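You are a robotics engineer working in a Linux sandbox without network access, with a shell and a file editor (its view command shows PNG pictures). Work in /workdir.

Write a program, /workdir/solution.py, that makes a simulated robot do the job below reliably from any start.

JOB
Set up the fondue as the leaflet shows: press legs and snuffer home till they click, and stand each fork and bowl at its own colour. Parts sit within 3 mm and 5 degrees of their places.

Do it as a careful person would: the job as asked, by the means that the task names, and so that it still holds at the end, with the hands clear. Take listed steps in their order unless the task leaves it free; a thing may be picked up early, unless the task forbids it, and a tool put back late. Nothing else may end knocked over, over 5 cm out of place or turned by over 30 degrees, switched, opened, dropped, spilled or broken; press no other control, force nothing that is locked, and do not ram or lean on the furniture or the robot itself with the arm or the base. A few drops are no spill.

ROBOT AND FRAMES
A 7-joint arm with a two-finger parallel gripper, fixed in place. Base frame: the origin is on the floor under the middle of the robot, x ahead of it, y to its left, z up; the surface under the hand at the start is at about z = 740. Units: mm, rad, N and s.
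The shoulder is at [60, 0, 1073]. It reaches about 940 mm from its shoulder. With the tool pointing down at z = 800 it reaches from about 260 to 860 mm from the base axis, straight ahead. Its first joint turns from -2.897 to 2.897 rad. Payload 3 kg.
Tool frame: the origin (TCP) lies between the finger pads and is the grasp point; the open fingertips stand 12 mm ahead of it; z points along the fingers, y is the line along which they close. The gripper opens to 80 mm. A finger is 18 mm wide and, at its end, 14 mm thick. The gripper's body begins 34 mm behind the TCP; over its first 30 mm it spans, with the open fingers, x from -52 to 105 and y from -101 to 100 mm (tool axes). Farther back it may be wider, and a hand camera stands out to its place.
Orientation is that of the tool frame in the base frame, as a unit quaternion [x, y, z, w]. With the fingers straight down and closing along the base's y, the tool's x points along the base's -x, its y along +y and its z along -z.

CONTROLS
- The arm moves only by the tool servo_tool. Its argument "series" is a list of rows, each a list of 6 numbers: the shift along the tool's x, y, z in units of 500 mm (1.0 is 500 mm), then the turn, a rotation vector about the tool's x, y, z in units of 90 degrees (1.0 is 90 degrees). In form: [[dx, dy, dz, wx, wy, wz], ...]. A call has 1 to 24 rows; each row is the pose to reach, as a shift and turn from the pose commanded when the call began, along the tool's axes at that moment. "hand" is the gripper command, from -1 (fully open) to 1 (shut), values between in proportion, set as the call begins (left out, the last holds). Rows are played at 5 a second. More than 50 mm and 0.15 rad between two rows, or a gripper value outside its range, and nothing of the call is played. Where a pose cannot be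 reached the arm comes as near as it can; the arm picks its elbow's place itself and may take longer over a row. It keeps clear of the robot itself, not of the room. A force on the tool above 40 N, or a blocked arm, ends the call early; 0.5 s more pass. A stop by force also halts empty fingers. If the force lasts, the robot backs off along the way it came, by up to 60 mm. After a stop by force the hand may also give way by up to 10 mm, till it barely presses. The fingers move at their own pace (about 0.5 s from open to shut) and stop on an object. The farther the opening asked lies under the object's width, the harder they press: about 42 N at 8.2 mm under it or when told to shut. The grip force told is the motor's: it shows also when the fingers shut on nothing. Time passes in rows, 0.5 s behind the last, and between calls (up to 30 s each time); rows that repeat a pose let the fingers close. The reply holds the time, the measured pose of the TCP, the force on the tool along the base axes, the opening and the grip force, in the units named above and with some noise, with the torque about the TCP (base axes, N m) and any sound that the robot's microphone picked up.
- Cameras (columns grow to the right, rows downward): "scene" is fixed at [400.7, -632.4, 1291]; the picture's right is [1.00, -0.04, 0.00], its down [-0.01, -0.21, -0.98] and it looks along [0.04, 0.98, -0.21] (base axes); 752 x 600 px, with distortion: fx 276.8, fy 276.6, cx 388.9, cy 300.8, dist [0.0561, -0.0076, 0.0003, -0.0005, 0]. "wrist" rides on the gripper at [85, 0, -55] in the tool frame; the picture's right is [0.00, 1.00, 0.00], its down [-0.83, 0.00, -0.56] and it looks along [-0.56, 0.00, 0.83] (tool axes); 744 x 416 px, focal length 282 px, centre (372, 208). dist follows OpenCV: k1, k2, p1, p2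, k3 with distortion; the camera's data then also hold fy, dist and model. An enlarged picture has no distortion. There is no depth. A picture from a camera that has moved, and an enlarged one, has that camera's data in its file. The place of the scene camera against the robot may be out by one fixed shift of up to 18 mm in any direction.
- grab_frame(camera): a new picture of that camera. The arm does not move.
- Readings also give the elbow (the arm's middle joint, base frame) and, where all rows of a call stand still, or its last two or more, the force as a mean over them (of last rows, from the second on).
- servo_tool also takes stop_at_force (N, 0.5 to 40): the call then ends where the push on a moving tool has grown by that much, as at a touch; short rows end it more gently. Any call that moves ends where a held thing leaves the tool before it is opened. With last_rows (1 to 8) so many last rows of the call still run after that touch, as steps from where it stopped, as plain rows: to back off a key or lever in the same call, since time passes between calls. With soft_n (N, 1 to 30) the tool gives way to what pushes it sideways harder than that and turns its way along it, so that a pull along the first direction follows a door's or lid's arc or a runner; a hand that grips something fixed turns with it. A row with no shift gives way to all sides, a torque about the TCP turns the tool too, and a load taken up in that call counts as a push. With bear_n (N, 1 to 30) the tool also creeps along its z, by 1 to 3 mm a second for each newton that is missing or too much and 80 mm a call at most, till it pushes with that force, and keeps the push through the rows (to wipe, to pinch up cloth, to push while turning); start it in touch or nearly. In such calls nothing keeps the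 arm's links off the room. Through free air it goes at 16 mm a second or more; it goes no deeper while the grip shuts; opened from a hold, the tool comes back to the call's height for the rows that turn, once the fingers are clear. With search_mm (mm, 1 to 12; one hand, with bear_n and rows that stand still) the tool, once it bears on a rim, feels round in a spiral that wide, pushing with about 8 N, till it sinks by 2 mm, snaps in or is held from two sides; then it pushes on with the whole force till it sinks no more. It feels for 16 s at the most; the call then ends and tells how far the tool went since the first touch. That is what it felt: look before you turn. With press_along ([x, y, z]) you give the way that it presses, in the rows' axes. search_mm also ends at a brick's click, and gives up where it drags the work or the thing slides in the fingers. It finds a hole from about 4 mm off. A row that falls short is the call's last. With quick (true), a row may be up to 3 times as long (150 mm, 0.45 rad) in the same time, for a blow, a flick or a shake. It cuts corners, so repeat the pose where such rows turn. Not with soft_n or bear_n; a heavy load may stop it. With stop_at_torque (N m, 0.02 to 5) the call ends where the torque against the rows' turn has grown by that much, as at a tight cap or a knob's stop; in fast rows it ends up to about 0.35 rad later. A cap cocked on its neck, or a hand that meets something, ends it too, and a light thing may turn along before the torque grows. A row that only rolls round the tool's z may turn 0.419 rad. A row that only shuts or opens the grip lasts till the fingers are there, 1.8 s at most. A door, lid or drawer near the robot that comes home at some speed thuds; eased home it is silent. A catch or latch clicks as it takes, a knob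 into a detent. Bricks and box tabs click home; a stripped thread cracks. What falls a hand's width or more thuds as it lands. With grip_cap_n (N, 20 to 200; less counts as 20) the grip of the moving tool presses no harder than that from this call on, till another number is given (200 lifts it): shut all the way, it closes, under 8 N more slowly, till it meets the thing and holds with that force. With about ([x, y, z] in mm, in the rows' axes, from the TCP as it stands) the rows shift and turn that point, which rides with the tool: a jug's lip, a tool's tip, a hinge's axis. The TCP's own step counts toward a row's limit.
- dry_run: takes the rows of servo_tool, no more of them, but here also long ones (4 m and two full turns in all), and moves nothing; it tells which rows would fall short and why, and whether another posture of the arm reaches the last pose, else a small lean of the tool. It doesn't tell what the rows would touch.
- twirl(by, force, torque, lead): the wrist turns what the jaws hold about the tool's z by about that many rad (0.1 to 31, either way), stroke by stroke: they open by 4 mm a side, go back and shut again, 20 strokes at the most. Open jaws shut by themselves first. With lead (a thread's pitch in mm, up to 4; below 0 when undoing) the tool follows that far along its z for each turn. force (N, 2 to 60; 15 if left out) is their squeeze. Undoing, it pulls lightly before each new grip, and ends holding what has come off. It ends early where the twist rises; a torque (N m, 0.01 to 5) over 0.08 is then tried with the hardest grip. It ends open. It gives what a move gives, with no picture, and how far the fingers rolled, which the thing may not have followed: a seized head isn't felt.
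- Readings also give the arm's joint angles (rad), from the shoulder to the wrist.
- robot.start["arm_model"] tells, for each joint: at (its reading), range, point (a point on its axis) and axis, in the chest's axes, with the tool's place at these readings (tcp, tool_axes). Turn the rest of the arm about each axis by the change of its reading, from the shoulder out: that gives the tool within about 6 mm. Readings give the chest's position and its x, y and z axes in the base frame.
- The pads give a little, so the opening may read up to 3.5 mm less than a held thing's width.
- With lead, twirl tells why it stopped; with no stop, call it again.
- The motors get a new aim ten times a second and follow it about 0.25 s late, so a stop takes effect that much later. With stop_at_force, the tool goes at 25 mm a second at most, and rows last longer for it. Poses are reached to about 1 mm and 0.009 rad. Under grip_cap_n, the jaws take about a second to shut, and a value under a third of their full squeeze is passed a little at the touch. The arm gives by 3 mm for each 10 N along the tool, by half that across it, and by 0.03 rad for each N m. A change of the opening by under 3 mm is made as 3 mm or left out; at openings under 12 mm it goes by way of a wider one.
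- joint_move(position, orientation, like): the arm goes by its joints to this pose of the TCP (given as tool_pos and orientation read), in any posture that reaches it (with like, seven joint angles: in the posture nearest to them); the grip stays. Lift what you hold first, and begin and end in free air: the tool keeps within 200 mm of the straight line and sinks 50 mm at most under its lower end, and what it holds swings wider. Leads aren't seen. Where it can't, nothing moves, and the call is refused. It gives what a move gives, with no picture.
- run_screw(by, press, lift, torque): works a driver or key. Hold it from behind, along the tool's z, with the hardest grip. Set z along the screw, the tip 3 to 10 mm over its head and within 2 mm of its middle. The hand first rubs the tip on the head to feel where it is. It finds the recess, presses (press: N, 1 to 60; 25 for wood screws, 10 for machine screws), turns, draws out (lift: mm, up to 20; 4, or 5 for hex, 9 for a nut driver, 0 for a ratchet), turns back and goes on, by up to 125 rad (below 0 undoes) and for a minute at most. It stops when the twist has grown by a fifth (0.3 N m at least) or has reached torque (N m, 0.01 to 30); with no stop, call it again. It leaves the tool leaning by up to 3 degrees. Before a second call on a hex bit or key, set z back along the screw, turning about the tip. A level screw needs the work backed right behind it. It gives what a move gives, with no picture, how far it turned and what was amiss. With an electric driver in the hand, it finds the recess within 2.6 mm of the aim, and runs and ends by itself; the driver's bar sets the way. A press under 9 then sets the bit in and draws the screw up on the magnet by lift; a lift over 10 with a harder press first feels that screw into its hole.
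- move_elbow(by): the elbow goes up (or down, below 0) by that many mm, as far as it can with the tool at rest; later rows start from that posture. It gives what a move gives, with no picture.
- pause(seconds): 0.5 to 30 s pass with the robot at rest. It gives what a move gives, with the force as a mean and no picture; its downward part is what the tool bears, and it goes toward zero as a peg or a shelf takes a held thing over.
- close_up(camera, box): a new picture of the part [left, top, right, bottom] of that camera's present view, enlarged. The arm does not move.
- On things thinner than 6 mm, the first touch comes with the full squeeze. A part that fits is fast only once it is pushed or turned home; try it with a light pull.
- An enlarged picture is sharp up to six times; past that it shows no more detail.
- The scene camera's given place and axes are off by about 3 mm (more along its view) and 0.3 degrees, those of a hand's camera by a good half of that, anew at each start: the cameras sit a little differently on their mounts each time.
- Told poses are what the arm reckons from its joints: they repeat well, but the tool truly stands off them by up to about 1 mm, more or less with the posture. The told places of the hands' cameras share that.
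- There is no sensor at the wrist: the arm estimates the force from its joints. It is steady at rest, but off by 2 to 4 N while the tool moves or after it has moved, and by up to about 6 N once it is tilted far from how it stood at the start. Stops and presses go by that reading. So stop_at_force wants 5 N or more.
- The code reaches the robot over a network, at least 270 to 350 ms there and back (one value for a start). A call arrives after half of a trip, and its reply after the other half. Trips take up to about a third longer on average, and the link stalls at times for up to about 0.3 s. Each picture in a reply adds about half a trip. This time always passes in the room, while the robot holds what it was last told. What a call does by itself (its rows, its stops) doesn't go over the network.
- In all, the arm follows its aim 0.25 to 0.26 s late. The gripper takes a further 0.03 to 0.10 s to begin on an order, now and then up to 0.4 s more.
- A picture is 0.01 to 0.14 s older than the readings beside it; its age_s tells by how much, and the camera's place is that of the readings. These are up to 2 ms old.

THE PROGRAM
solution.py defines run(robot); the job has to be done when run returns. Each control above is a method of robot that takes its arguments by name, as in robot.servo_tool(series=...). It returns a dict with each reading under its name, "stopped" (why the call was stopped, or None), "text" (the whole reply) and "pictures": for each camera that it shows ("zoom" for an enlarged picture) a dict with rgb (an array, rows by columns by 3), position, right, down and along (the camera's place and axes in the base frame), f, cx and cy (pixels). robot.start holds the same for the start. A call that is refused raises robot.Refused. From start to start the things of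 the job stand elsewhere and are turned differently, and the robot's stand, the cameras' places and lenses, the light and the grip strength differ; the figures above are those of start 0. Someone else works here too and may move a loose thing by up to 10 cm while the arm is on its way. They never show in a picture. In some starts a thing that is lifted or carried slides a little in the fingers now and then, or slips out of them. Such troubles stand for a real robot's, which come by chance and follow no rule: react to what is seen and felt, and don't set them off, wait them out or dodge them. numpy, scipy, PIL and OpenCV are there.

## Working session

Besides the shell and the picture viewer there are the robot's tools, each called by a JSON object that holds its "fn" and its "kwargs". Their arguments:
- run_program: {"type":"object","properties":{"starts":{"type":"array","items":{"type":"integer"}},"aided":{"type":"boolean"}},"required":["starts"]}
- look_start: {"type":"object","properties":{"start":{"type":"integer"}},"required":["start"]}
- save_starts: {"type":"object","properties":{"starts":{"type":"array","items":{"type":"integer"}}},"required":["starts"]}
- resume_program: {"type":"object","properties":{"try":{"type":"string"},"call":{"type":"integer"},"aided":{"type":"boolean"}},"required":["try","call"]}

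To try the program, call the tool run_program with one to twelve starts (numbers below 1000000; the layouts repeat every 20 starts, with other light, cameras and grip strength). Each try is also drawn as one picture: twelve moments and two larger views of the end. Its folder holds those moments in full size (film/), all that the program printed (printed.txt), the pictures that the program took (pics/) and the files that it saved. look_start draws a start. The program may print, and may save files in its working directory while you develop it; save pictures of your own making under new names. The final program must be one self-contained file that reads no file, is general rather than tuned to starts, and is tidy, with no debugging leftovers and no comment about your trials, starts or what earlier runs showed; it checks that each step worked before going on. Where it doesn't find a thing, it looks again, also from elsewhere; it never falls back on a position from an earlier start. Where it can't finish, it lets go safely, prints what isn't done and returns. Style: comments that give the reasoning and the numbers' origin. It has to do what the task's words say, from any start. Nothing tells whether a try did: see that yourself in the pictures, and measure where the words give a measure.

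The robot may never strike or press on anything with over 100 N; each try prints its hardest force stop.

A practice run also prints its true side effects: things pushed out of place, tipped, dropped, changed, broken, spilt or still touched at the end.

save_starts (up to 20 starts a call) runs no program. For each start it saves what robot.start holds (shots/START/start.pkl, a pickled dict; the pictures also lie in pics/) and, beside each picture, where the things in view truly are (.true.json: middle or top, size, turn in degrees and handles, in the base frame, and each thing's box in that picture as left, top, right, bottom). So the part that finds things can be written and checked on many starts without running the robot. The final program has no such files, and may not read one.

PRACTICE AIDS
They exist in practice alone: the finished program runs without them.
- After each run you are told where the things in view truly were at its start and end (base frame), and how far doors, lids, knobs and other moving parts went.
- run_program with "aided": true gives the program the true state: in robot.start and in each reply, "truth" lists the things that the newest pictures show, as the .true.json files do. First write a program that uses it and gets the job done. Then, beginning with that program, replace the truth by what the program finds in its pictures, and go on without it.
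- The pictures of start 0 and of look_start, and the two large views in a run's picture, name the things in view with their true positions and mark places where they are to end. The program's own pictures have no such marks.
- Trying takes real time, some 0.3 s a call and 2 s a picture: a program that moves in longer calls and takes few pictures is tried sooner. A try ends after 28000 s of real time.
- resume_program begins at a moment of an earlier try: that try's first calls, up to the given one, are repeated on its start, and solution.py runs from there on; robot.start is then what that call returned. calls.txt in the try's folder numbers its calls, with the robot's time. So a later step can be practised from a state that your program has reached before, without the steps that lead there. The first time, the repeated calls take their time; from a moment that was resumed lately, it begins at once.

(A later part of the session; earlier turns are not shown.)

```bash
cd /workdir; cat src/b_vision.py src/c_planning.py
```

```text
# ---------------------------------------------------------------------------------------------
# Seeing
# ---------------------------------------------------------------------------------------------

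# Hue (degrees, from and to) and least saturation of the paints. The gaps leave room for a colour
# cast; the wooden table and board lie between red and yellow.
PAINTS = {"red": (-25, 14, 0.42), "yellow": (36, 66, 0.55), "green": (62, 170, 0.18),
          "blue": (185, 240, 0.25), "purple": (255, 335, 0.22)}


def finger_corners(gap, side):
    """Tool-frame corners of a finger's tip and of its shank, measured in side views."""
    def ring(z, half, *faces):
        return [(x, side * (gap / 2 + y), z) for x in (-half, half) for y in faces]
    return (ring(11.5, 9, 0, 14) + ring(-6, 9, 0, 14),
            ring(-6, 9, 7, 14) + ring(-22, 10.5, 13, 26) + ring(-36, 10.5, 13, 26))


def camera_pose(picture):
    axes = np.c_[picture["right"], picture["down"], picture["along"]]
    return pose(picture["position"], squared_up(axes))


class View:
    """One picture with its camera. `tool` is where the tool was when it was taken."""

    def __init__(self, picture, told_mount, mount, gap):
        self.tool = camera_pose(picture) @ inv(told_mount)
        self.f = picture["f"]
        self.centre = np.array([picture["cx"], picture["cy"]]) - 0.5  # as an array index
        self.image = cv2.GaussianBlur(np.asarray(picture["rgb"], np.float32), (0, 0), 0.8)
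        self.size = np.array(self.image.shape[1::-1])
        self.cache = {}
        self.remount(mount)
        self.open = np.ones(self.image.shape[:2], np.uint8)
        self.open[:2], self.open[-2:], self.open[:, :2], self.open[:, -2:] = 0, 0, 0, 0
        for side in (-1, 1):
            for corners in finger_corners(gap, side):
                self.cover(carried(self.tool, corners))

    def cover(self, corners):
        """Takes a convex body, with a narrow border, out of the part of the picture that counts."""
        if self.depth(corners).min() > 10:
            hull = cv2.convexHull(self.pixels(corners).astype(np.int32))
            cv2.fillConvexPoly(self.open, hull, 0)
            cv2.polylines(self.open, [hull], True, 0, int(self.f / 70))

    def without(self, things):
        """The view with these things covered, so that they can't be taken for something else.
        The board's top stays, since a part may lie on it."""
        view = copy(self)
        view.open, view.cache = self.open.copy(), {}
        for thing in things:
            for chunk in thing.shape.chunks:
                if np.ptp(chunk[:, 0]) < 200:
                    view.cover(carried(thing.pose, chunk))
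        return view

    def overlapping(self, things, points):
        """Those of the things that share some of the picture with the points."""
        at = self.pixels(points)
        boxes = [self.pixels(thing.hull) for thing in things]
        return [thing for thing, box in zip(things, boxes)
                if (box.min(0) < at.max(0) + 20).all() and (box.max(0) > at.min(0) - 20).all()]

    def remount(self, mount):
        self.camera = self.tool @ mount
        self.eye = self.camera[:3, 3]

    def depth(self, points):
        return np.maximum((points - self.eye) @ self.camera[:3, 2], 1.0)

    def pixels(self, points, moves=np.eye(4)):
        v = carried(inv(self.camera) @ moves, points)
        return self.centre + self.f * v[..., :2] / np.maximum(v[..., 2:], 1.0)

    def index(self, pixels):
        whole = np.clip(np.rint(pixels), 0, self.size - 1).astype(np.int32)
        return whole[..., 1], whole[..., 0]

    def shows(self, points):
        """Whether the points are in the picture and not behind a finger."""
        return self.open[self.index(self.pixels(points))] > 0

    def normals(self, points, steps):
        along = unit(self.pixels(points + 0.1 * steps) - self.pixels(points))
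        return np.stack([along[..., 1], -along[..., 0]], -1)

    def painted(self, colour):
        """How strongly each pixel shows this colour; 0 where it can't be of it."""
        if colour not in self.cache:
            hue, saturation, value = cv2.split(cv2.cvtColor(self.image / 255, cv2.COLOR_RGB2HSV))
            if colour in PAINTS:
                first, last, least = PAINTS[colour]
                paint = saturation * ((hue - first) % 360 < last - first) * (saturation > least)
            elif colour == "dark":
                paint = (1 - value) * (saturation < 0.45) * (value < 0.52)
            else:
                paint = value * (saturation < 0.38) * (value > 0.35)
            self.cache[colour] = paint * self.open
        return self.cache[colour]

    def edge_field(self, width):
        """Per pixel the doubled direction of the colour gradient, with a length that nears 1 at
        any clear edge. So an outline scores by how much of it lies on edges of its own direction,
        not by their contrast. `width` (pixels) is how far off an edge still counts."""
        level = int(np.clip(np.round(2 * np.log2(max(width, 1))), 0, 7))
        if level not in self.cache:
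            blur = 2 ** (level / 2)
            image = cv2.GaussianBlur(self.image, (0, 0), 0.45 * blur) if level else self.image
            gx, gy = (cv2.Sobel(image, -1, *d) * (blur ** 0.7 / 8) for d in ((1, 0), (0, 1)))
            xx, yy, xy = (gx * gx).sum(2), (gy * gy).sum(2), (gx * gy).sum(2)
            # A gradient of 5 grey levels per pixel, well above the grain, counts half.
            self.cache[level] = (np.dstack([xx - yy, 2 * xy])
                                 * (self.open / (xx + yy + 25))[..., None]).astype(np.float32)
        return self.cache[level]

    def edges_near(self, pixels, normals, reach):
        """The sub-pixel place of the best edge within reach along each normal, and if found."""
        steps = np.arange(-np.ceil(reach.max()) - 1, np.ceil(reach.max()) + 1.1, 0.5)
        at = (pixels[:, None] + steps[:, None] * normals[:, None]).astype(np.float32)
        profile = cv2.remap(self.image, at[..., 0], at[..., 1], cv2.INTER_LINEAR,
                            borderMode=cv2.BORDER_REPLICATE)
        slope, steps = norm(profile[:, 2:] - profile[:, :-2], axis=2), steps[1:-1]
        peak = (slope[:, 1:-1] >= slope[:, :-2]) & (slope[:, 1:-1] > slope[:, 2:])
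        off = steps[1:-1] / reach[:, None]
        merit = np.sqrt(slope[:, 1:-1]) * np.exp(-off ** 2) * peak * (abs(off) < 1.1)
        k, i = merit.argmax(1) + 1, np.arange(len(pixels))
        a, b, c = slope[i, k - 1], slope[i, k], slope[i, k + 1]
        shift = steps[k] + 0.25 * (a - c) / np.minimum(a - 2 * b + c, -1e-6)
        return pixels + shift[:, None] * normals, (merit.max(1) > 0) & (b > 3)


def scores(view, shape, T, moves, slack, others=(), most=240):
    """How well the shape matches at T moved by each of the moves: about 0 for no match, 0.5 to
    0.9 for a true one. Edges may be off by slack (mm). What is out of sight lowers it a little."""
    points, steps = shape.outline(T, view, others, most)
    if len(points) < 8:
        return np.zeros(len(moves))
    points = carried(T, points)
    n = view.normals(points, steps @ T[:3, :3].T)
    doubled = np.c_[n[:, 0] ** 2 - n[:, 1] ** 2, 2 * n[:, 0] * n[:, 1]].astype(np.float32)
    field = view.edge_field(slack * view.f / np.median(view.depth(points)))
    at = view.index(view.pixels(points, moves))
    # The ends of a long thin part weigh more than its flanks, which match any straight edge.
    weights = 1 / (1 + 0.9 * doubled @ doubled.mean(0))
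    weights /= weights.mean()
    score = (np.einsum("kmc,mc->k", field[at], doubled * weights[:, None])
             / np.maximum(view.open[at] @ weights + 4, 0.45 * min(len(points), 160)))
    if shape.colour:
        paint, at = view.painted(shape.colour), view.index(view.pixels(carried(T, shape.spots), moves))
        share = ((paint[at] > 0).sum(1) + 0.5) / (view.open[at].sum(1) + 0.5)
        score *= np.interp(share, (0, 0.55), (0.3, 1))  # glare may wash out some of the spots
        if len(shape.halo):
            strength = paint[at].sum(1) / np.maximum((paint[at] > 0).sum(1), 1)
            at = view.index(view.pixels(carried(T, shape.halo), moves))
            alike = (paint[at] > 0.85 * strength[:, None]).sum(1) / (view.open[at].sum(1) + 1)
            score *= np.interp(alike, (0.07, 0.4), (1, 0.3))
    return score


def score(view, shape, T, others=()):
    return scores(view, shape, T, np.eye(4)[None], 0.3, others, 1500)[0]


def grid(reach, step):
    """Level shifts."""
    a = np.arange(-np.ceil(reach / step), np.ceil(reach / step) + 0.5) * step
    return np.array([(x, y, 0) for x in a for y in a])


def sweep(view, shape, postures, centre, reach, step, count):
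    """The best distinct matches within reach of centre; postures are poses over the origin.
    The outline changes little over a tile of 60 mm, so it is worked out once for each tile."""
    tile, found = grid(30, step), []
    for offset in grid(max(reach - 30, 0), 60):
        for posture in postures:
            T = shifted(posture, offset + (centre[0], centre[1], 0))
            probes = carried(T, shape.probe) + tile
            mask = view.painted(shape.colour) if shape.colour else view.open
            shifts = tile[(mask[view.index(view.pixels(probes))] > 0)
                          & (norm(tile + offset, axis=1) < reach)]
            if len(shifts):
                values = scores(view, shape, T, stacked(shifts), step, most=130)
                for _ in range(3):
                    k = values.argmax()
                    found.append((values[k], shifted(T, shifts[k])))
                    values[norm(shifts - shifts[k], axis=1) < 10] = -1
    best = []
    for value, T in sorted(found, key=lambda f: -f[0]):
        if len(best) < count and value > 0.15 and all(
                norm(carried(T, shape.middle) - carried(B, shape.middle)) > 10
                or T[:3, 2] @ B[:3, 2] < 0.9 for B in best):
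            best.append(T)
    return best


def match(views, shape, T, spread, others, frame):
    """The pose near T that matches the views best. spread is how far it may plausibly be off:
    three shifts and three turns in `frame`. Poses are scattered that widely, then ever more
    closely round the best so far; a plain fit would settle on the first shadow or highlight."""
    spread, random, x = np.array(spread, float), np.random.default_rng(0), np.zeros((1, 6))
    hull = carried(inv(frame) @ T, shape.hull[::5])

    def moves(x):
        return frame @ stacked(x[:, :3] * spread[:3], x[:, 3:] * spread[3:]) @ inv(frame)

    stray = max(norm(carried(inv(frame) @ move @ frame, hull) - hull, axis=1).mean()
                for move in moves(np.eye(6)))
    for width in (1.2, 0.6, 0.3, 0.15, 0.08):
        x = np.vstack([x, *(x + width * random.normal(size=(1800 // len(x), *x.shape)))])
        values = np.mean([scores(view, shape, T, moves(x), 0.4 * width * stray, others)
                          for view in views], 0) - 0.003 * (x ** 2).sum(1)
        best = []
        for _ in range(12):
            best.append(x[values.argmax()])
            values[norm(x - best[-1], axis=1) < 1.2 * width] = -np.inf
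        x = np.array(best)
    return fit(views, shape, moves(x[:1])[0] @ T, spread, others, frame, (0.8, 0.5))


def fit(views, shape, T, spread, others, frame, reaches):
    """Least-squares pose of the shape on the edges within each of the reaches (mm) in turn."""
    spread, inside, x = np.array(spread, float), inv(frame) @ T, np.zeros(6)

    def placed(x):
        return frame @ pose(x[:3] * spread[:3], turn(x[3:] * spread[3:])) @ inside

    def misses(x):
        return np.concatenate([((view.pixels(carried(placed(x), p)) - e) * n).sum(1) / blur
                               for view, p, e, n, blur in pairs])

    for reach in reaches:
        now, pairs = placed(x), []
        for view in views:
            points, steps = shape.outline(now, view, others)
            seen = view.shows(carried(now, points))
            if seen.sum() >= 8:
                points, world = points[seen], carried(now, points[seen])
                n = view.normals(world, steps[seen] @ now[:3, :3].T)
                scale = view.f / view.depth(world)
                edge, ok = view.edges_near(view.pixels(world), n, np.maximum(reach * scale, 1.5))
                # An edge is good to 0.3 pixels, and the model to 0.1 mm.
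                pairs.append((view, points[ok], edge[ok], n[ok], np.hypot(0.3, 0.1 * scale[ok])))
        if sum(len(pair[1]) for pair in pairs) < 8:
            break
        for _ in range(4):
            r = misses(x)
            J = np.array([(misses(x + 1e-3 * d) - r) / 1e-3 for d in np.eye(6)]).T
            # Strays count little, and neighbours err alike: some 40 points are independent.
            w = min(1, 40 / len(r)) / (1 + (r / max(2, 2.5 * np.median(abs(r)))) ** 2)
            x = x - np.linalg.solve(J.T @ (J * w[:, None]) + np.eye(6), J.T @ (r * w) + x)
    return placed(x)


# ---------------------------------------------------------------------------------------------
# Planning: where the hand has room, and which posture of the arm lasts through a whole move
# ---------------------------------------------------------------------------------------------

def box(x, y, z, step):
    """Points on the faces of a box."""
    ticks = [np.linspace(a, b, 1 + int(np.ceil(abs(b - a) / step))) for a, b in (x, y, z)]
    points = np.stack(np.meshgrid(*ticks, indexing="ij"), -1)
    on_face = np.ones(points.shape[:3], bool)
    on_face[1:-1, 1:-1, 1:-1] = False
    return points[on_face]


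def finger_points(gap):
    """Both fingers in the tool frame: 14 mm thick at the tip and 26 mm at the shank."""
    one = box((-9, 9), (0, 14), (-35, 11.5), 3.6)
    one[:, 1] = gap / 2 + one[:, 1] * np.interp(one[:, 2], (-22, -6), (26 / 14, 1))
    return np.vstack([one, one * (1, -1, 1)])


# The rest of the hand in the tool frame, measured in side views: the gripper's body, the block
# opposite the camera, the camera's bracket and housing, and the arm's last link with its grip.
HAND = np.vstack([
    box((-19, 19), (-101, 101), (-55, -35), 11), box((-27, 27), (-101, 101), (-105, -55), 14),
    box((-52, -25), (-17, 17), (-80, -44), 10), box((30, 80), (-8, 8), (-98, -75), 12),
    *[segment((a[0], y, a[1]), (b[0], y, b[1]), 4)[0] for y in (-13, 0, 13)
      for a, b in (((76, -62), (97, -49)), ((97, -49), (113, -70)), ((113, -70), (92, -84)))],
    *[circle(0, 0, z, 45, 20)[0] for z in (-110, -135, -165)],
    box((-22, 22), (-92, -44), (-165, -120), 15)])
LINK_RADIUS = 70  # covers the wrist's joints and the forearm


class Relief:
    """Height maps of everything on the table, each grown sideways by one of the margins. All
    approaches are vertical, so what is above these maps can be reached and left."""

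    MARGINS = (0.6, 4, 8, 14, 20, LINK_RADIUS)
    HALF = 700  # half the side of the mapped square around the board

    def __init__(self, board, things, shoulder):
        self.board, self.into, self.maps = board, inv(board), {}
        chunks = sorted((carried(self.into @ thing.pose, chunk) for thing in things
                         for chunk in thing.shape.chunks), key=lambda c: c[:, 2].max())
        chunks.append(circle(*carried(self.into, shoulder) + 70 * UP, 90, 24)[0])  # own column
        for margin in self.MARGINS:
            cell = max(0.7, margin / 5)
            x = np.arange(-self.HALF, self.HALF, cell, dtype=np.float32)
            heights = np.zeros((len(x), len(x)), np.float32)
            for chunk in chunks:
                grown = (chunk[:, None, :2] + circle(0, 0, 0, margin, 12)[0][:, :2]).reshape(-1, 2)
                hull = cv2.convexHull(np.rint((grown + self.HALF) / cell).astype(np.int32))
                cv2.fillConvexPoly(heights, hull, float(chunk[:, 2].max()))
            # The leaflet, an A3 sheet at up to 66 degrees, stands 170 mm or more behind the
            # board's middle. Beyond the trays, whatever lies there is given 120 mm.
            y = x[:, None] + margin
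            leaflet = np.clip(2.2 * (y - 170), 0, 280) * (abs(x) < 310 + margin)
            unknown = np.float32(120) * ((y > 300) | (abs(x) + margin > 580))
            self.maps[margin] = cell, np.maximum(heights, np.maximum(leaflet, unknown))

    def depth(self, points, margin, floor=0.0):
        """How far the points (base frame) lie under the map, or under a floor above the table."""
        cell, heights = self.maps[margin]
        local = carried(self.into, points)
        at = np.clip(np.rint((local[..., :2] + self.HALF) / cell), 0, len(heights) - 1).astype(int)
        return np.maximum(heights[at[..., 1], at[..., 0]], floor) - local[..., 2]

    def lift(self, poses, cloud, margin, floor=0.0):
        """For each tool pose, how far it must rise to bring the cloud (tool frame) clear."""
        return self.depth(carried(poses, cloud), margin, floor).max(1)

    def tightness(self, poses, gap, floor=TRAY):
        """A cost for how close the hand comes to things at each pose; infinite if it touches.
        The body always gets the next wider margin, and stays over the trays' rims."""
        cost, fingers = np.full(len(poses), np.inf), finger_points(gap)
        for narrow, wide, price in zip(self.MARGINS, self.MARGINS[1:], (5, 2, 0.6, 0)):
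            cost[(self.lift(poses, fingers, narrow, floor) < -0.5)
                 & (self.lift(poses, HAND, wide, RIMS) < -7)] = price
        return cost

    def clear_height(self, way, cloud):
        """The least height of the TCP at which the cloud passes along the way. Close to the two
        ends the margin narrows, as it must where a part stands beside another."""
        poses = np.array([way[0], *subdivided(way, 10, 0.08)])
        from_end = np.min([norm(poses[:, :2, 3] - end[:2, 3], axis=1)
                           + 100 * norm(poses[:, :3, 0] - end[:3, 0], axis=1)
                           for end in (way[0], way[-1])], 0)
        level = np.searchsorted((12, 30, 50), from_end)
        return max((poses[level == k, 2, 3]
                    + self.lift(poses[level == k], cloud, self.MARGINS[k], CLUTTER)).max()
                   for k in set(level))

    def travel(self, start, end):
        """Stretches (lists of poses) that take the empty hand up, across and down."""
        z = self.clear_height([start, end], np.vstack([HAND, finger_points(20),
                                                       finger_points(80)])) + 25
        if z < min(start[2, 3], end[2, 3]):
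            return [[end]]
        return [[at_height(start, max(z, start[2, 3]))], [at_height(end, max(z, end[2, 3]))], [end]]

    def carries(self, start, end, cloud):
        """Level ways from over start to over end, each as low as it can be: straight, or in an
        arc round the board's middle, where the stove grows. With their costs, the least first."""
        centre = self.board[:3, 3]
        a, b = start[:3, 3] - centre, end[:3, 3] - centre
        sweep_angle = wrapped(bearing(b) - bearing(a))
        roll = turn_vector(start[:3, :3].T @ end[:3, :3])
        ways = [[start, end]]
        for angle in (sweep_angle, sweep_angle - np.copysign(2 * np.pi, sweep_angle)):
            for bulge in (0, 50):
                ways.append([
                    pose(centre + heading(bearing(a) + s * angle)
                         * ((1 - s) * norm(a[:2]) + s * norm(b[:2]) + bulge * np.sin(np.pi * s)),
                         start[:3, :3] @ turn(s * roll)) for s in np.linspace(0, 1, 17)])
        options = []
        for way in ways:
            z = max(self.clear_height(way, cloud) + 12, start[2, 3] + 15, end[2, 3] + 15)
            way = [at_height(T, z) for T in way]
            length = sum(apart(A, B)[0] for A, B in zip(way, way[1:]))
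            options.append(((z - end[2, 3]) / 80 + length / 700, way))
        return sorted(options, key=lambda option: option[0])


class Chain:
    """The arm's kinematics, for many postures at once."""

    def __init__(self, start):
        model = start["arm_model"]
        chest = pose(start["chest position"], np.array(start["chest axes"]).T)
        self.at, (self.low, self.high) = np.array(model["at"]), np.array(model["range"]).T
        self.points = carried(chest, model["point"])
        self.axes = unit(np.array(model["axis"]) @ chest[:3, :3].T)
        self.crosses = [np.cross(np.eye(3), axis) for axis in self.axes]
        self.tool = chest @ pose(model["tcp"], squared_up(np.array(model["tool_axes"]).T))
        self.shoulder = self.points[0]

    def forward(self, q):
        """The TCP, the tool's axes, and each joint's point and axis."""
        R, t = np.tile(np.eye(3), (len(q), 1, 1)), np.zeros((len(q), 3))
        points, axes = np.empty((2, len(q), 7, 3))
        for i, K in enumerate(self.crosses):
            points[:, i], axes[:, i] = R @ self.points[i] + t, R @ self.axes[i]
            angle = (q[:, i] - self.at[i])[:, None, None]
            R = R @ (np.eye(3) + np.sin(angle) * K + (1 - np.cos(angle)) * (K @ K))
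            t = points[:, i] - R @ self.points[i]
        return R @ self.tool[:3, 3] + t, R @ self.tool[:3, :3], points, axes

    def step(self, q, T, centring=None):
        """One least-motion step towards T, as the robot makes them; with centring, the spare
        freedom moves the joints off their limits. Also gives the miss before the step (mm, a
        radian counting 300) and the elbow, a point in the forearm and the wrist's two joints."""
        tcp, R, points, axes = self.forward(q)
        D = T[..., :3, :3] @ R.transpose(0, 2, 1)
        twist = (D - D.transpose(0, 2, 1))[:, [2, 0, 1], [1, 2, 0]] / np.sqrt(
            np.maximum(1 + np.trace(D, axis1=1, axis2=2), 1e-6))[:, None]
        miss = np.c_[(T[..., :3, 3] - tcp) / 300, twist]
        Jt = np.concatenate([np.cross(axes, tcp[:, None] - points) / 300, axes], 2)
        J, drift = Jt.transpose(0, 2, 1), np.zeros_like(q)
        if centring is not None:
            drift = 0.01 / (q - self.low + 0.1) ** 2 - 0.01 / (self.high - q + 0.1) ** 2
            drift *= centring * np.minimum(1, 0.15 / (abs(drift).max(1, keepdims=True) + 1e-9))
        move = drift + (Jt @ np.linalg.solve(J @ Jt + 1e-4 * np.eye(6),
                                             miss[..., None] - J @ drift[..., None]))[..., 0]
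        move *= np.minimum(1, 0.4 / (abs(move).max(1, keepdims=True) + 1e-9))
        elbow, wrist, head = points[:, 3], points[:, 4], tcp - 207 * R[:, :, 2]
        return (np.clip(q + move, self.low, self.high), 300 * norm(miss, axis=1),
                np.stack([elbow, (elbow + 2 * wrist) / 3, wrist, head], 1))

    def slack(self, q, miss, links, relief):
        """Each posture's least angle to a joint limit; -1 if it misses the pose, if the wrist or
        forearm would touch something, or if the elbow is farther back than the robot allows."""
        free = ((relief.depth(links[:, 1:], LINK_RADIUS).max(1) < -LINK_RADIUS)
                & (links[:, 0, 0] > self.shoulder[0] - 135))
        return np.where(free & (miss < 3), np.minimum(q - self.low, self.high - q).min(1), -1)

    def postures(self, poses, count, relief, varied=False):
        """For each pose, count postures from scattered beginnings, and their slack. They are the
        best for that pose, or, if varied, also those that may suit what comes after it."""
        T = np.repeat(poses, count, 0)
        centring = np.linspace(0, 1, len(T))[:, None] ** 4 if varied else 1.0
        spread = np.random.default_rng(0).uniform([-1.2, -0.3, -1, 1.3, -2.5, 0, -3.3],
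                                                  [1.2, 1, 1, 2.8, 2.5, 1.8, 1.8], (len(T), 7))
        spread[:, 0] += bearing((T[:, :3, 3] - self.shoulder).T)
        q = np.clip(spread, self.low, self.high)
        for i in range(45):
            q, miss, links = self.step(q, T, centring if i < 40 else None)
        return q, self.slack(q, miss, links, relief)

    def follow(self, q, way, relief):
        """Where the postures q end if the tool is servoed along the way, and their least slack."""
        least = np.full(len(q), np.inf)
        for T in subdivided(way, 25, 0.1):
            before = q
            for _ in range(3):
                q, miss, links = self.step(q, T)
            # A joint that races is near a singularity, where the real arm may go another way.
            least = np.minimum.reduce([least, self.slack(q, miss, links, relief),
                                       0.6 - abs(q - before).max(1)])
            if least.max() < 0:
                break
        return q, least


def strain(slack):
    """A cost for coming near a joint limit. The real joints stray from the reckoned ones by some
    0.02 rad, and the aim is corrected by a few mm on the way."""
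    return np.where(slack < 0.06, np.inf, 10 * np.maximum(0.35 - slack, 0))
```

```bash
cd /workdir; cat src/d_arm.py src/e_scene.py
```

```text
# ---------------------------------------------------------------------------------------------
# The arm
# ---------------------------------------------------------------------------------------------

class Mishap(Exception):
    """A step did not go as it should."""


class Lost(Mishap):
    """A mishap that leaves the part's place in doubt."""


class Arm:
    """Moves in base-frame poses. Rows count from the pose last commanded, which is kept in `aim`;
    `tool` is the measured pose."""

    def __init__(self, robot):
        self.robot, self.chain, self.clicks = robot, Chain(robot.start), 0
        self.read(robot.start)
        self.aim = self.tool
        camera = camera_pose(robot.start["pictures"]["wrist"])
        self.mount = self.told_mount = inv(self.chain.tool) @ camera

    def read(self, reply):
        self.tool = pose(reply["tool_pos"], Rotation.from_quat(reply["orientation"]).as_matrix())
        self.joints, self.gap = np.array(reply["joint angles"]), reply["finger_gap"]
        self.clicks += any(line.startswith("heard") and ("snap" in line or "click" in line)
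                           for line in reply["text"].splitlines())
        return reply["stopped"]

    def play(self, poses, **options):
        """One row for each pose. Says whether the touch asked for ended the move."""
        for first in range(0, len(poses), 24):
            rows = [inv(self.aim) @ T for T in poses[first:first + 24]]
            stopped = self.read(self.robot.servo_tool(
                series=[[*(T[:3, 3] / 500), *(turn_vector(T[:3, :3]) / (90 * DEG))] for T in rows],
                **options))
            start, self.aim = self.aim, self.aim @ rows[-1]
            if stopped and "as much as was asked" in stopped:
                line = unit(self.aim[:3, 3] - start[:3, 3])
                self.aim = shifted(start, line * (line @ (self.tool[:3, 3] - start[:3, 3])))
                return True
            if stopped:
                self.aim = self.tool
                raise Mishap(stopped.split(";")[0])
        return False

    def move(self, way, pace=40, **options):
        """Through free air, pace mm a row. At a joint limit the arm falls short without a word,
        so the end is checked; poses are normally reached to 1 mm and 0.009 rad."""
        distance, angle = np.max([apart(self.aim, T) for T in way], 0)
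        if distance > 0.1 or angle > 0.001 or options:
            self.play(subdivided([self.aim, *way], pace, min(pace / 250, 0.14)), **options)
        distance, angle = apart(self.tool, self.aim)
        if distance > 6 or angle > 0.06:
            self.aim = self.tool
            raise Mishap(f"the arm fell {distance:.0f} mm short")

    def rise(self, by, pace=25):
        self.move([shifted(self.aim, UP * by)], pace)

    def lower(self, by, pace, force=7, **options):
        """Straight down until a touch; says whether there was one. The force reading wanders by
        up to 4 N in motion, hence 7 N. Short rows keep the overshoot small."""
        return self.play(subdivided([self.aim, shifted(self.aim, -UP * by)], pace, 1),
                         stop_at_force=force, **options)

    def correct(self, goal, within, point=(0, 0, 0)):
        """Brings the measured tool to the goal, and above all this point (tool frame) of it.
        The joints stick for steps under 0.5 mm, so less can't be asked for."""
        if apart(self.tool, goal)[1] > 0.012 or apart(self.tool, goal)[0] > 3:
            self.move([goal @ inv(self.tool) @ self.aim], 12)
        for _ in range(3):
            off = carried(goal, point) - carried(self.tool, point)
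            if norm(off[:2]) < within and abs(off[2]) < 2:
                break
            self.play([shifted(self.aim, off * min(0.85, 10 / norm(off)))])

    def jump(self, T, posture):
        stopped = self.read(self.robot.joint_move(
            position=list(T[:3, 3]), orientation=list(Rotation.from_matrix(T[:3, :3]).as_quat()),
            like=list(posture)))
        self.aim = self.tool
        if stopped:
            raise Mishap(stopped.split(";")[0])

    def fingers(self, opening):
        self.play([self.aim], hand=hand_for(opening))

    def view(self, points=None):
        """A wrist picture, enlarged (up to the sharp six times) on the points if given."""
        whole = self.robot.start["pictures"]["wrist"]
        size, zoom = np.array(whole["rgb"].shape[1::-1]), 1
        if points is not None:
            v = carried(inv(self.tool @ self.mount), points)
            at = np.clip((whole["cx"], whole["cy"]) + whole["f"] * v[:, :2]
                         / np.maximum(v[:, 2:], 1), 0, size)
            zoom = min(6, *(size / (np.ptp(at, axis=0) + 24)))
        if zoom < 1.25:
            picture = self.robot.grab_frame(camera="wrist")["pictures"]["wrist"]
        else:
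            half = size / zoom / 2
            middle = np.clip((at.min(0) + at.max(0)) / 2, half, size - half)
            corners = [int(round(c)) for c in (*(middle - half), *(middle + half))]
            picture = self.robot.close_up(camera="wrist", box=corners)["pictures"]["zoom"]
        return View(picture, self.told_mount, self.mount, self.gap)


def hand_for(opening):
    return float(np.clip(1 - opening / 40, -1, 1))


# ---------------------------------------------------------------------------------------------
# The parts, how each is held, and what is known of them
# ---------------------------------------------------------------------------------------------

# tool: its pose in the part's frame; width: of what is pinched; opening: for coming down over it.
Grip = namedtuple("Grip", "cost tool width opening")
ROUND = 48  # how many turns about its axis are tried for a part that may stand any way round


def flank_grips(height, width, opening, tilts, outs=(0,), cost=0.0):
    """Grips across a round part's axis, the first tilt being the best. `out` draws the hand back
    from the axis: for room beside the stove, or for the fingertips over a part that lies flat."""
    return [Grip(cost + abs(tilt - tilts[0]) / 20 + out / 8,
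                 tool_pose((-np.sign(tilt) * out, 0, height), 0, tilt * DEG), width, opening)
            for tilt in tilts for out in outs if tilt or not out]


def wall_grips(radius, height, width, opening, bearings, flare=0):
    """Grips from above along the wall of a part that is too wide for the fingers."""
    return [Grip(abs(a - bearings[0]) / 40,
                 spin(a * DEG) @ pose((radius, 0, height), turn((0, flare * DEG, 0)))
                 @ tool_pose((0, 0, 0), side * DEG), width, opening)
            for a in bearings for side in (90, -90)]


class Part(Thing):
    """base, offset: its seat, as the thing that carries it and the place on that (board's axes).
    entry: how far above the seat it first meets that thing. folds: in how many ways it fits.
    rest: its height as it is laid out; girth: its axis's height if it can lie on its side."""

    def __init__(self, name, shape, base, offset, entry, grips, folds=ROUND, clicks=False,
                 rest=TRAY, girth=None):
        super().__init__(name, shape)
        self.base, self.offset, self.entry, self.grips = base, np.array(offset), entry, grips
        self.folds, self.clicks, self.rest, self.girth = folds, clicks, rest, girth
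        # How it looks as it is laid out, after a fall, and in the hand.
        self.packed = self.loose = self.in_hand = shape
        self.untouched = True  # it rests as it was laid out, so its height and tilt are known
        self.last_pose, self.view, self.disproved, self.done = None, None, [], False
        self.needs = [base] if isinstance(base, Part) else []


def make_parts(board, tubes, coasters):
    """The parts in the leaflet's order. Forks and bowls are taken from the far end of their rows,
    so that none has to be carried over one that stands already."""
    burner = Part("burner", BURNER, board, UP * DECK, 6,
                  flank_grips(23, 56, 74, (0, 15, -15, 30, -30, 45, -45)), girth=28)
    snuffer = Part("snuffer", SNUFFER, burner, UP * 26, 9,
                   flank_grips(25.5, 16, 36, (0,)) + flank_grips(27.5, 16, 36, (12, -12), cost=1)
                   + flank_grips(13, 56, 72, (0, 15, -15, 30, -30, 45, -45), cost=2), clicks=True)
    leg_grips = (flank_grips(64, 13, 28, (0, 12, -12, 24, -24, 36, -36))
                 + flank_grips(58, 13, 28, (-45, 45, -60), (8.5,), cost=2))
    legs = [Part(f"leg {i + 1}", LEG, board, socket + UP * 21, 8, leg_grips, clicks=True, girth=6.5)
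            for i, socket in enumerate(SOCKETS)]
    for leg in legs:
        leg.packed = LEG_IN_CUP
    ring = Part("ring", RING, board, UP * 97, 8, wall_grips(62, 10, 22, 34, (0, 20, -20)),
                folds=4, rest=RAILS)
    ring.needs = legs
    pot = Part("pot", POT, ring, UP * 3, 6,
               wall_grips(63.9, 68, 3.4, 24, (90, 65, 115, 40, 140), flare=3), folds=2)
    # With the camera on the handle's side, it looks down along the upright fork at the tube.
    # In the rack the handles are 19 mm apart, so an opening of 17.5 centres a finger between them.
    fork_grips = (flank_grips(174, 12, 17.5, (-70, -62), (2, 8.5))
                  + flank_grips(174, 12, 15, (-70,), (2,), cost=2))
    forks = [Part(f"{colour} fork", fork_shape(colour), board, place + UP * DECK, 55, fork_grips,
                  rest=24, girth=6) for colour, place in tubes]
    for fork in forks:
        fork.packed = fork.loose = fork_shape(fork.shape.colour, lies=True)
        fork.in_hand = HELD_FORK
    bowl_grips = flank_grips(29, 56, 68, (30, 24, 36, -50), (4,))
    bowls = [Part(f"{colour} bowl", bowl_shape(colour), board, place + UP * DECK, 6, bowl_grips)
             for colour, place in coasters]
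    return [burner, snuffer, *legs, ring, pot, *forks, *bowls]


# How far a pose may be off (see fit): on a known level face, or resting in any way.
ROUGH = (5, 5, 4, 1e-4, 1e-4, 0.04)
LEVEL = (3, 3, 0.5, 0.003, 0.003, 0.05)
ASKEW = (3, 3, 4, 0.1, 0.1, 0.1)
MATCH, SURE = 0.45, 0.66  # the least score of a true match, and one that no false match reaches


class Scene:
    """What is known about the table."""

    def __init__(self, shoulder):
        self.shoulder = shoulder
        self.board, self.parts, self.fittings = Thing("board", BOARD), [], []

    def things(self, but=None):
        return [thing for thing in (self.board, *self.parts, *self.fittings)
                if thing.pose is not None and thing is not but]

    def relief(self, but=None):
        """A part that is being looked for still counts where it was last."""
        lost = [Thing(part.name, part.shape, part.last_pose) for part in self.parts
                if part.pose is None and part.last_pose is not None]
        return Relief(self.board.pose, self.things(but) + lost, self.shoulder)

    def seat(self, part, like=None):
        """Where the part belongs; of the ways it fits there, the one nearest to `like`."""
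        axes = self.board.pose[:3, :3]
        if like is not None:
            angle = turn_vector(axes.T @ upright(like)[:3, :3])[2]
            off = 0 if part.folds == ROUND else wrapped(angle, 2 * np.pi / part.folds)
            axes = axes @ turn(UP * (angle - off))
        return pose(part.base.pose[:3, 3] + self.board.pose[:3, :3] @ part.offset, axes)

    def shift(self, thing, T):
        """Gives a thing a new pose; what has been set on it goes along."""
        for part in self.parts:
            if part.done and part.base is thing:
                self.shift(part, T @ inv(thing.pose) @ part.pose)
        thing.pose = T

    def refined(self, views, thing, T, spread, shape=None, axes=np.eye(3)):
        """The thing's pose near T, and its score in the last view."""
        shape = shape or thing.shape
        others = [other for other in self.things(thing)
                  if not (shape is LEG_IN_CUP and other.shape is CUP)
                  and any(view.overlapping([other], carried(T, shape.hull)) for view in views)]
        T = match(views, shape, T, spread, others, pose(carried(T, shape.probe), axes))
        return T, score(views[-1], shape, T, others)

    def ruled_out(self, part, T):
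        """Whether the part can't be at T: something else is there, or a look has disproved it."""
        axis = carried(T, np.outer(np.linspace(0.1, 0.9, 9), UP * part.shape.height))
        return (axis[:, 2].min() < self.board.pose[2, 3] - 3
                or any(other.shape.holds(carried(inv(other.pose), axis), 2).mean() > 0.3
                       for other in self.things(part) if other.shape is not CUP)
                or any(norm(axis[4] - place) < 12 for place in part.disproved))

    def postures(self, part, anyhow):
        """The ways in which the part may rest, as poses with its probe over the origin."""
        table, yaw = self.board.pose[2, 3], bearing(self.board.pose[:3, 0])
        floors = [TRAY / 2, DECK] if anyhow else []
        turns = np.arange(0, 360, 7.5) * DEG
        spins = [0] if part.folds == ROUND else turns[:ROUND // part.folds:2]
        if part.entry > 20:  # a fork cannot stand on its tines
            found = [lying(yaw + a, table + part.rest)
                     for a in (turns if anyhow else np.arange(-102, -77, 4) * DEG)]
        else:
            found = [spin(yaw + a, UP * (table + z)) for a in spins for z in {part.rest, *floors}]
        if anyhow:
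            found += [spin(yaw + a, UP * self.seat(part)[2, 3]) for a in spins]
        if part.girth:
            found += [lying(a, table + z + part.girth) for a in turns for z in floors]
        return [shifted(T, -carried(T, part.shape.probe) * (1, 1, 0)) for T in found]

    def candidates(self, view, part, centre, reach, anyhow):
        """Likely poses of the part within reach of centre, with their scores, the best first."""
        shape, view = part.loose if anyhow else part.packed, view.without(self.things(part))
        found = [self.refined([view], part, T, ASKEW if anyhow else LEVEL, shape)
                 for T in sweep(view, shape, self.postures(part, anyhow), centre, reach,
                                3.3 if anyhow else 2.5, 6)]
        return sorted((f for f in found if not self.ruled_out(part, f[0])), key=lambda f: -f[1])


def places_by_colour(views, board, places, spots, colours):
    """Pairs each colour with the place on the board whose spots show the most of it."""
    votes = np.zeros((len(places), len(colours)))
    for view in views:
        for i, place in enumerate(places):
            at = view.index(view.pixels(carried(board, place + spots)))
            votes[i] += [np.mean(view.painted(colour)[at] > 0) for colour in colours]
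    return [(colours[k], places[i]) for i, k in zip(*linear_sum_assignment(-votes))]


def calibrated(views, board, told_mount):
    """The board's pose and the camera's true mount that best explain all views. In each view the
    board is first fitted freely; its edges' pixels there are what is to be explained."""
    seen = []
    for view in views:
        T = match([view], BOARD, board, (4, 4, 4, 0.01, 0.01, 0.02), (), board)
        T = fit([view], BOARD, T, (6, 6, 6, 0.03, 0.03, 0.03), (), T, (1.5, 0.8))
        points = BOARD.outline(T, view, most=100)[0]
        points = points[view.shows(carried(T, points))]
        if score(view, BOARD, T) > 0.7 * MATCH:
            seen.append((view, points, view.pixels(carried(T, points))))

    def unpacked(x):
        # The mount is good to about 1.5 mm and 0.003 rad; the board lies level.
        return (shifted(board, 10 * x[:3]) @ spin(0.05 * x[3]),
                told_mount @ pose(1.5 * x[4:7], turn(0.003 * x[7:])))

    def misses(x):
        T, mount = unpacked(x)
        out = [x]
        for view, points, pixels in seen:
            view.remount(mount)
            # All of a view's points share the error of the arm's pose, about half a pixel.
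            out.append((view.pixels(carried(T, points)) - pixels).ravel()
                       / (0.5 * np.sqrt(len(points) / 4)))
        return np.concatenate(out)

    return unpacked(least_squares(misses, np.zeros(10)).x)
```

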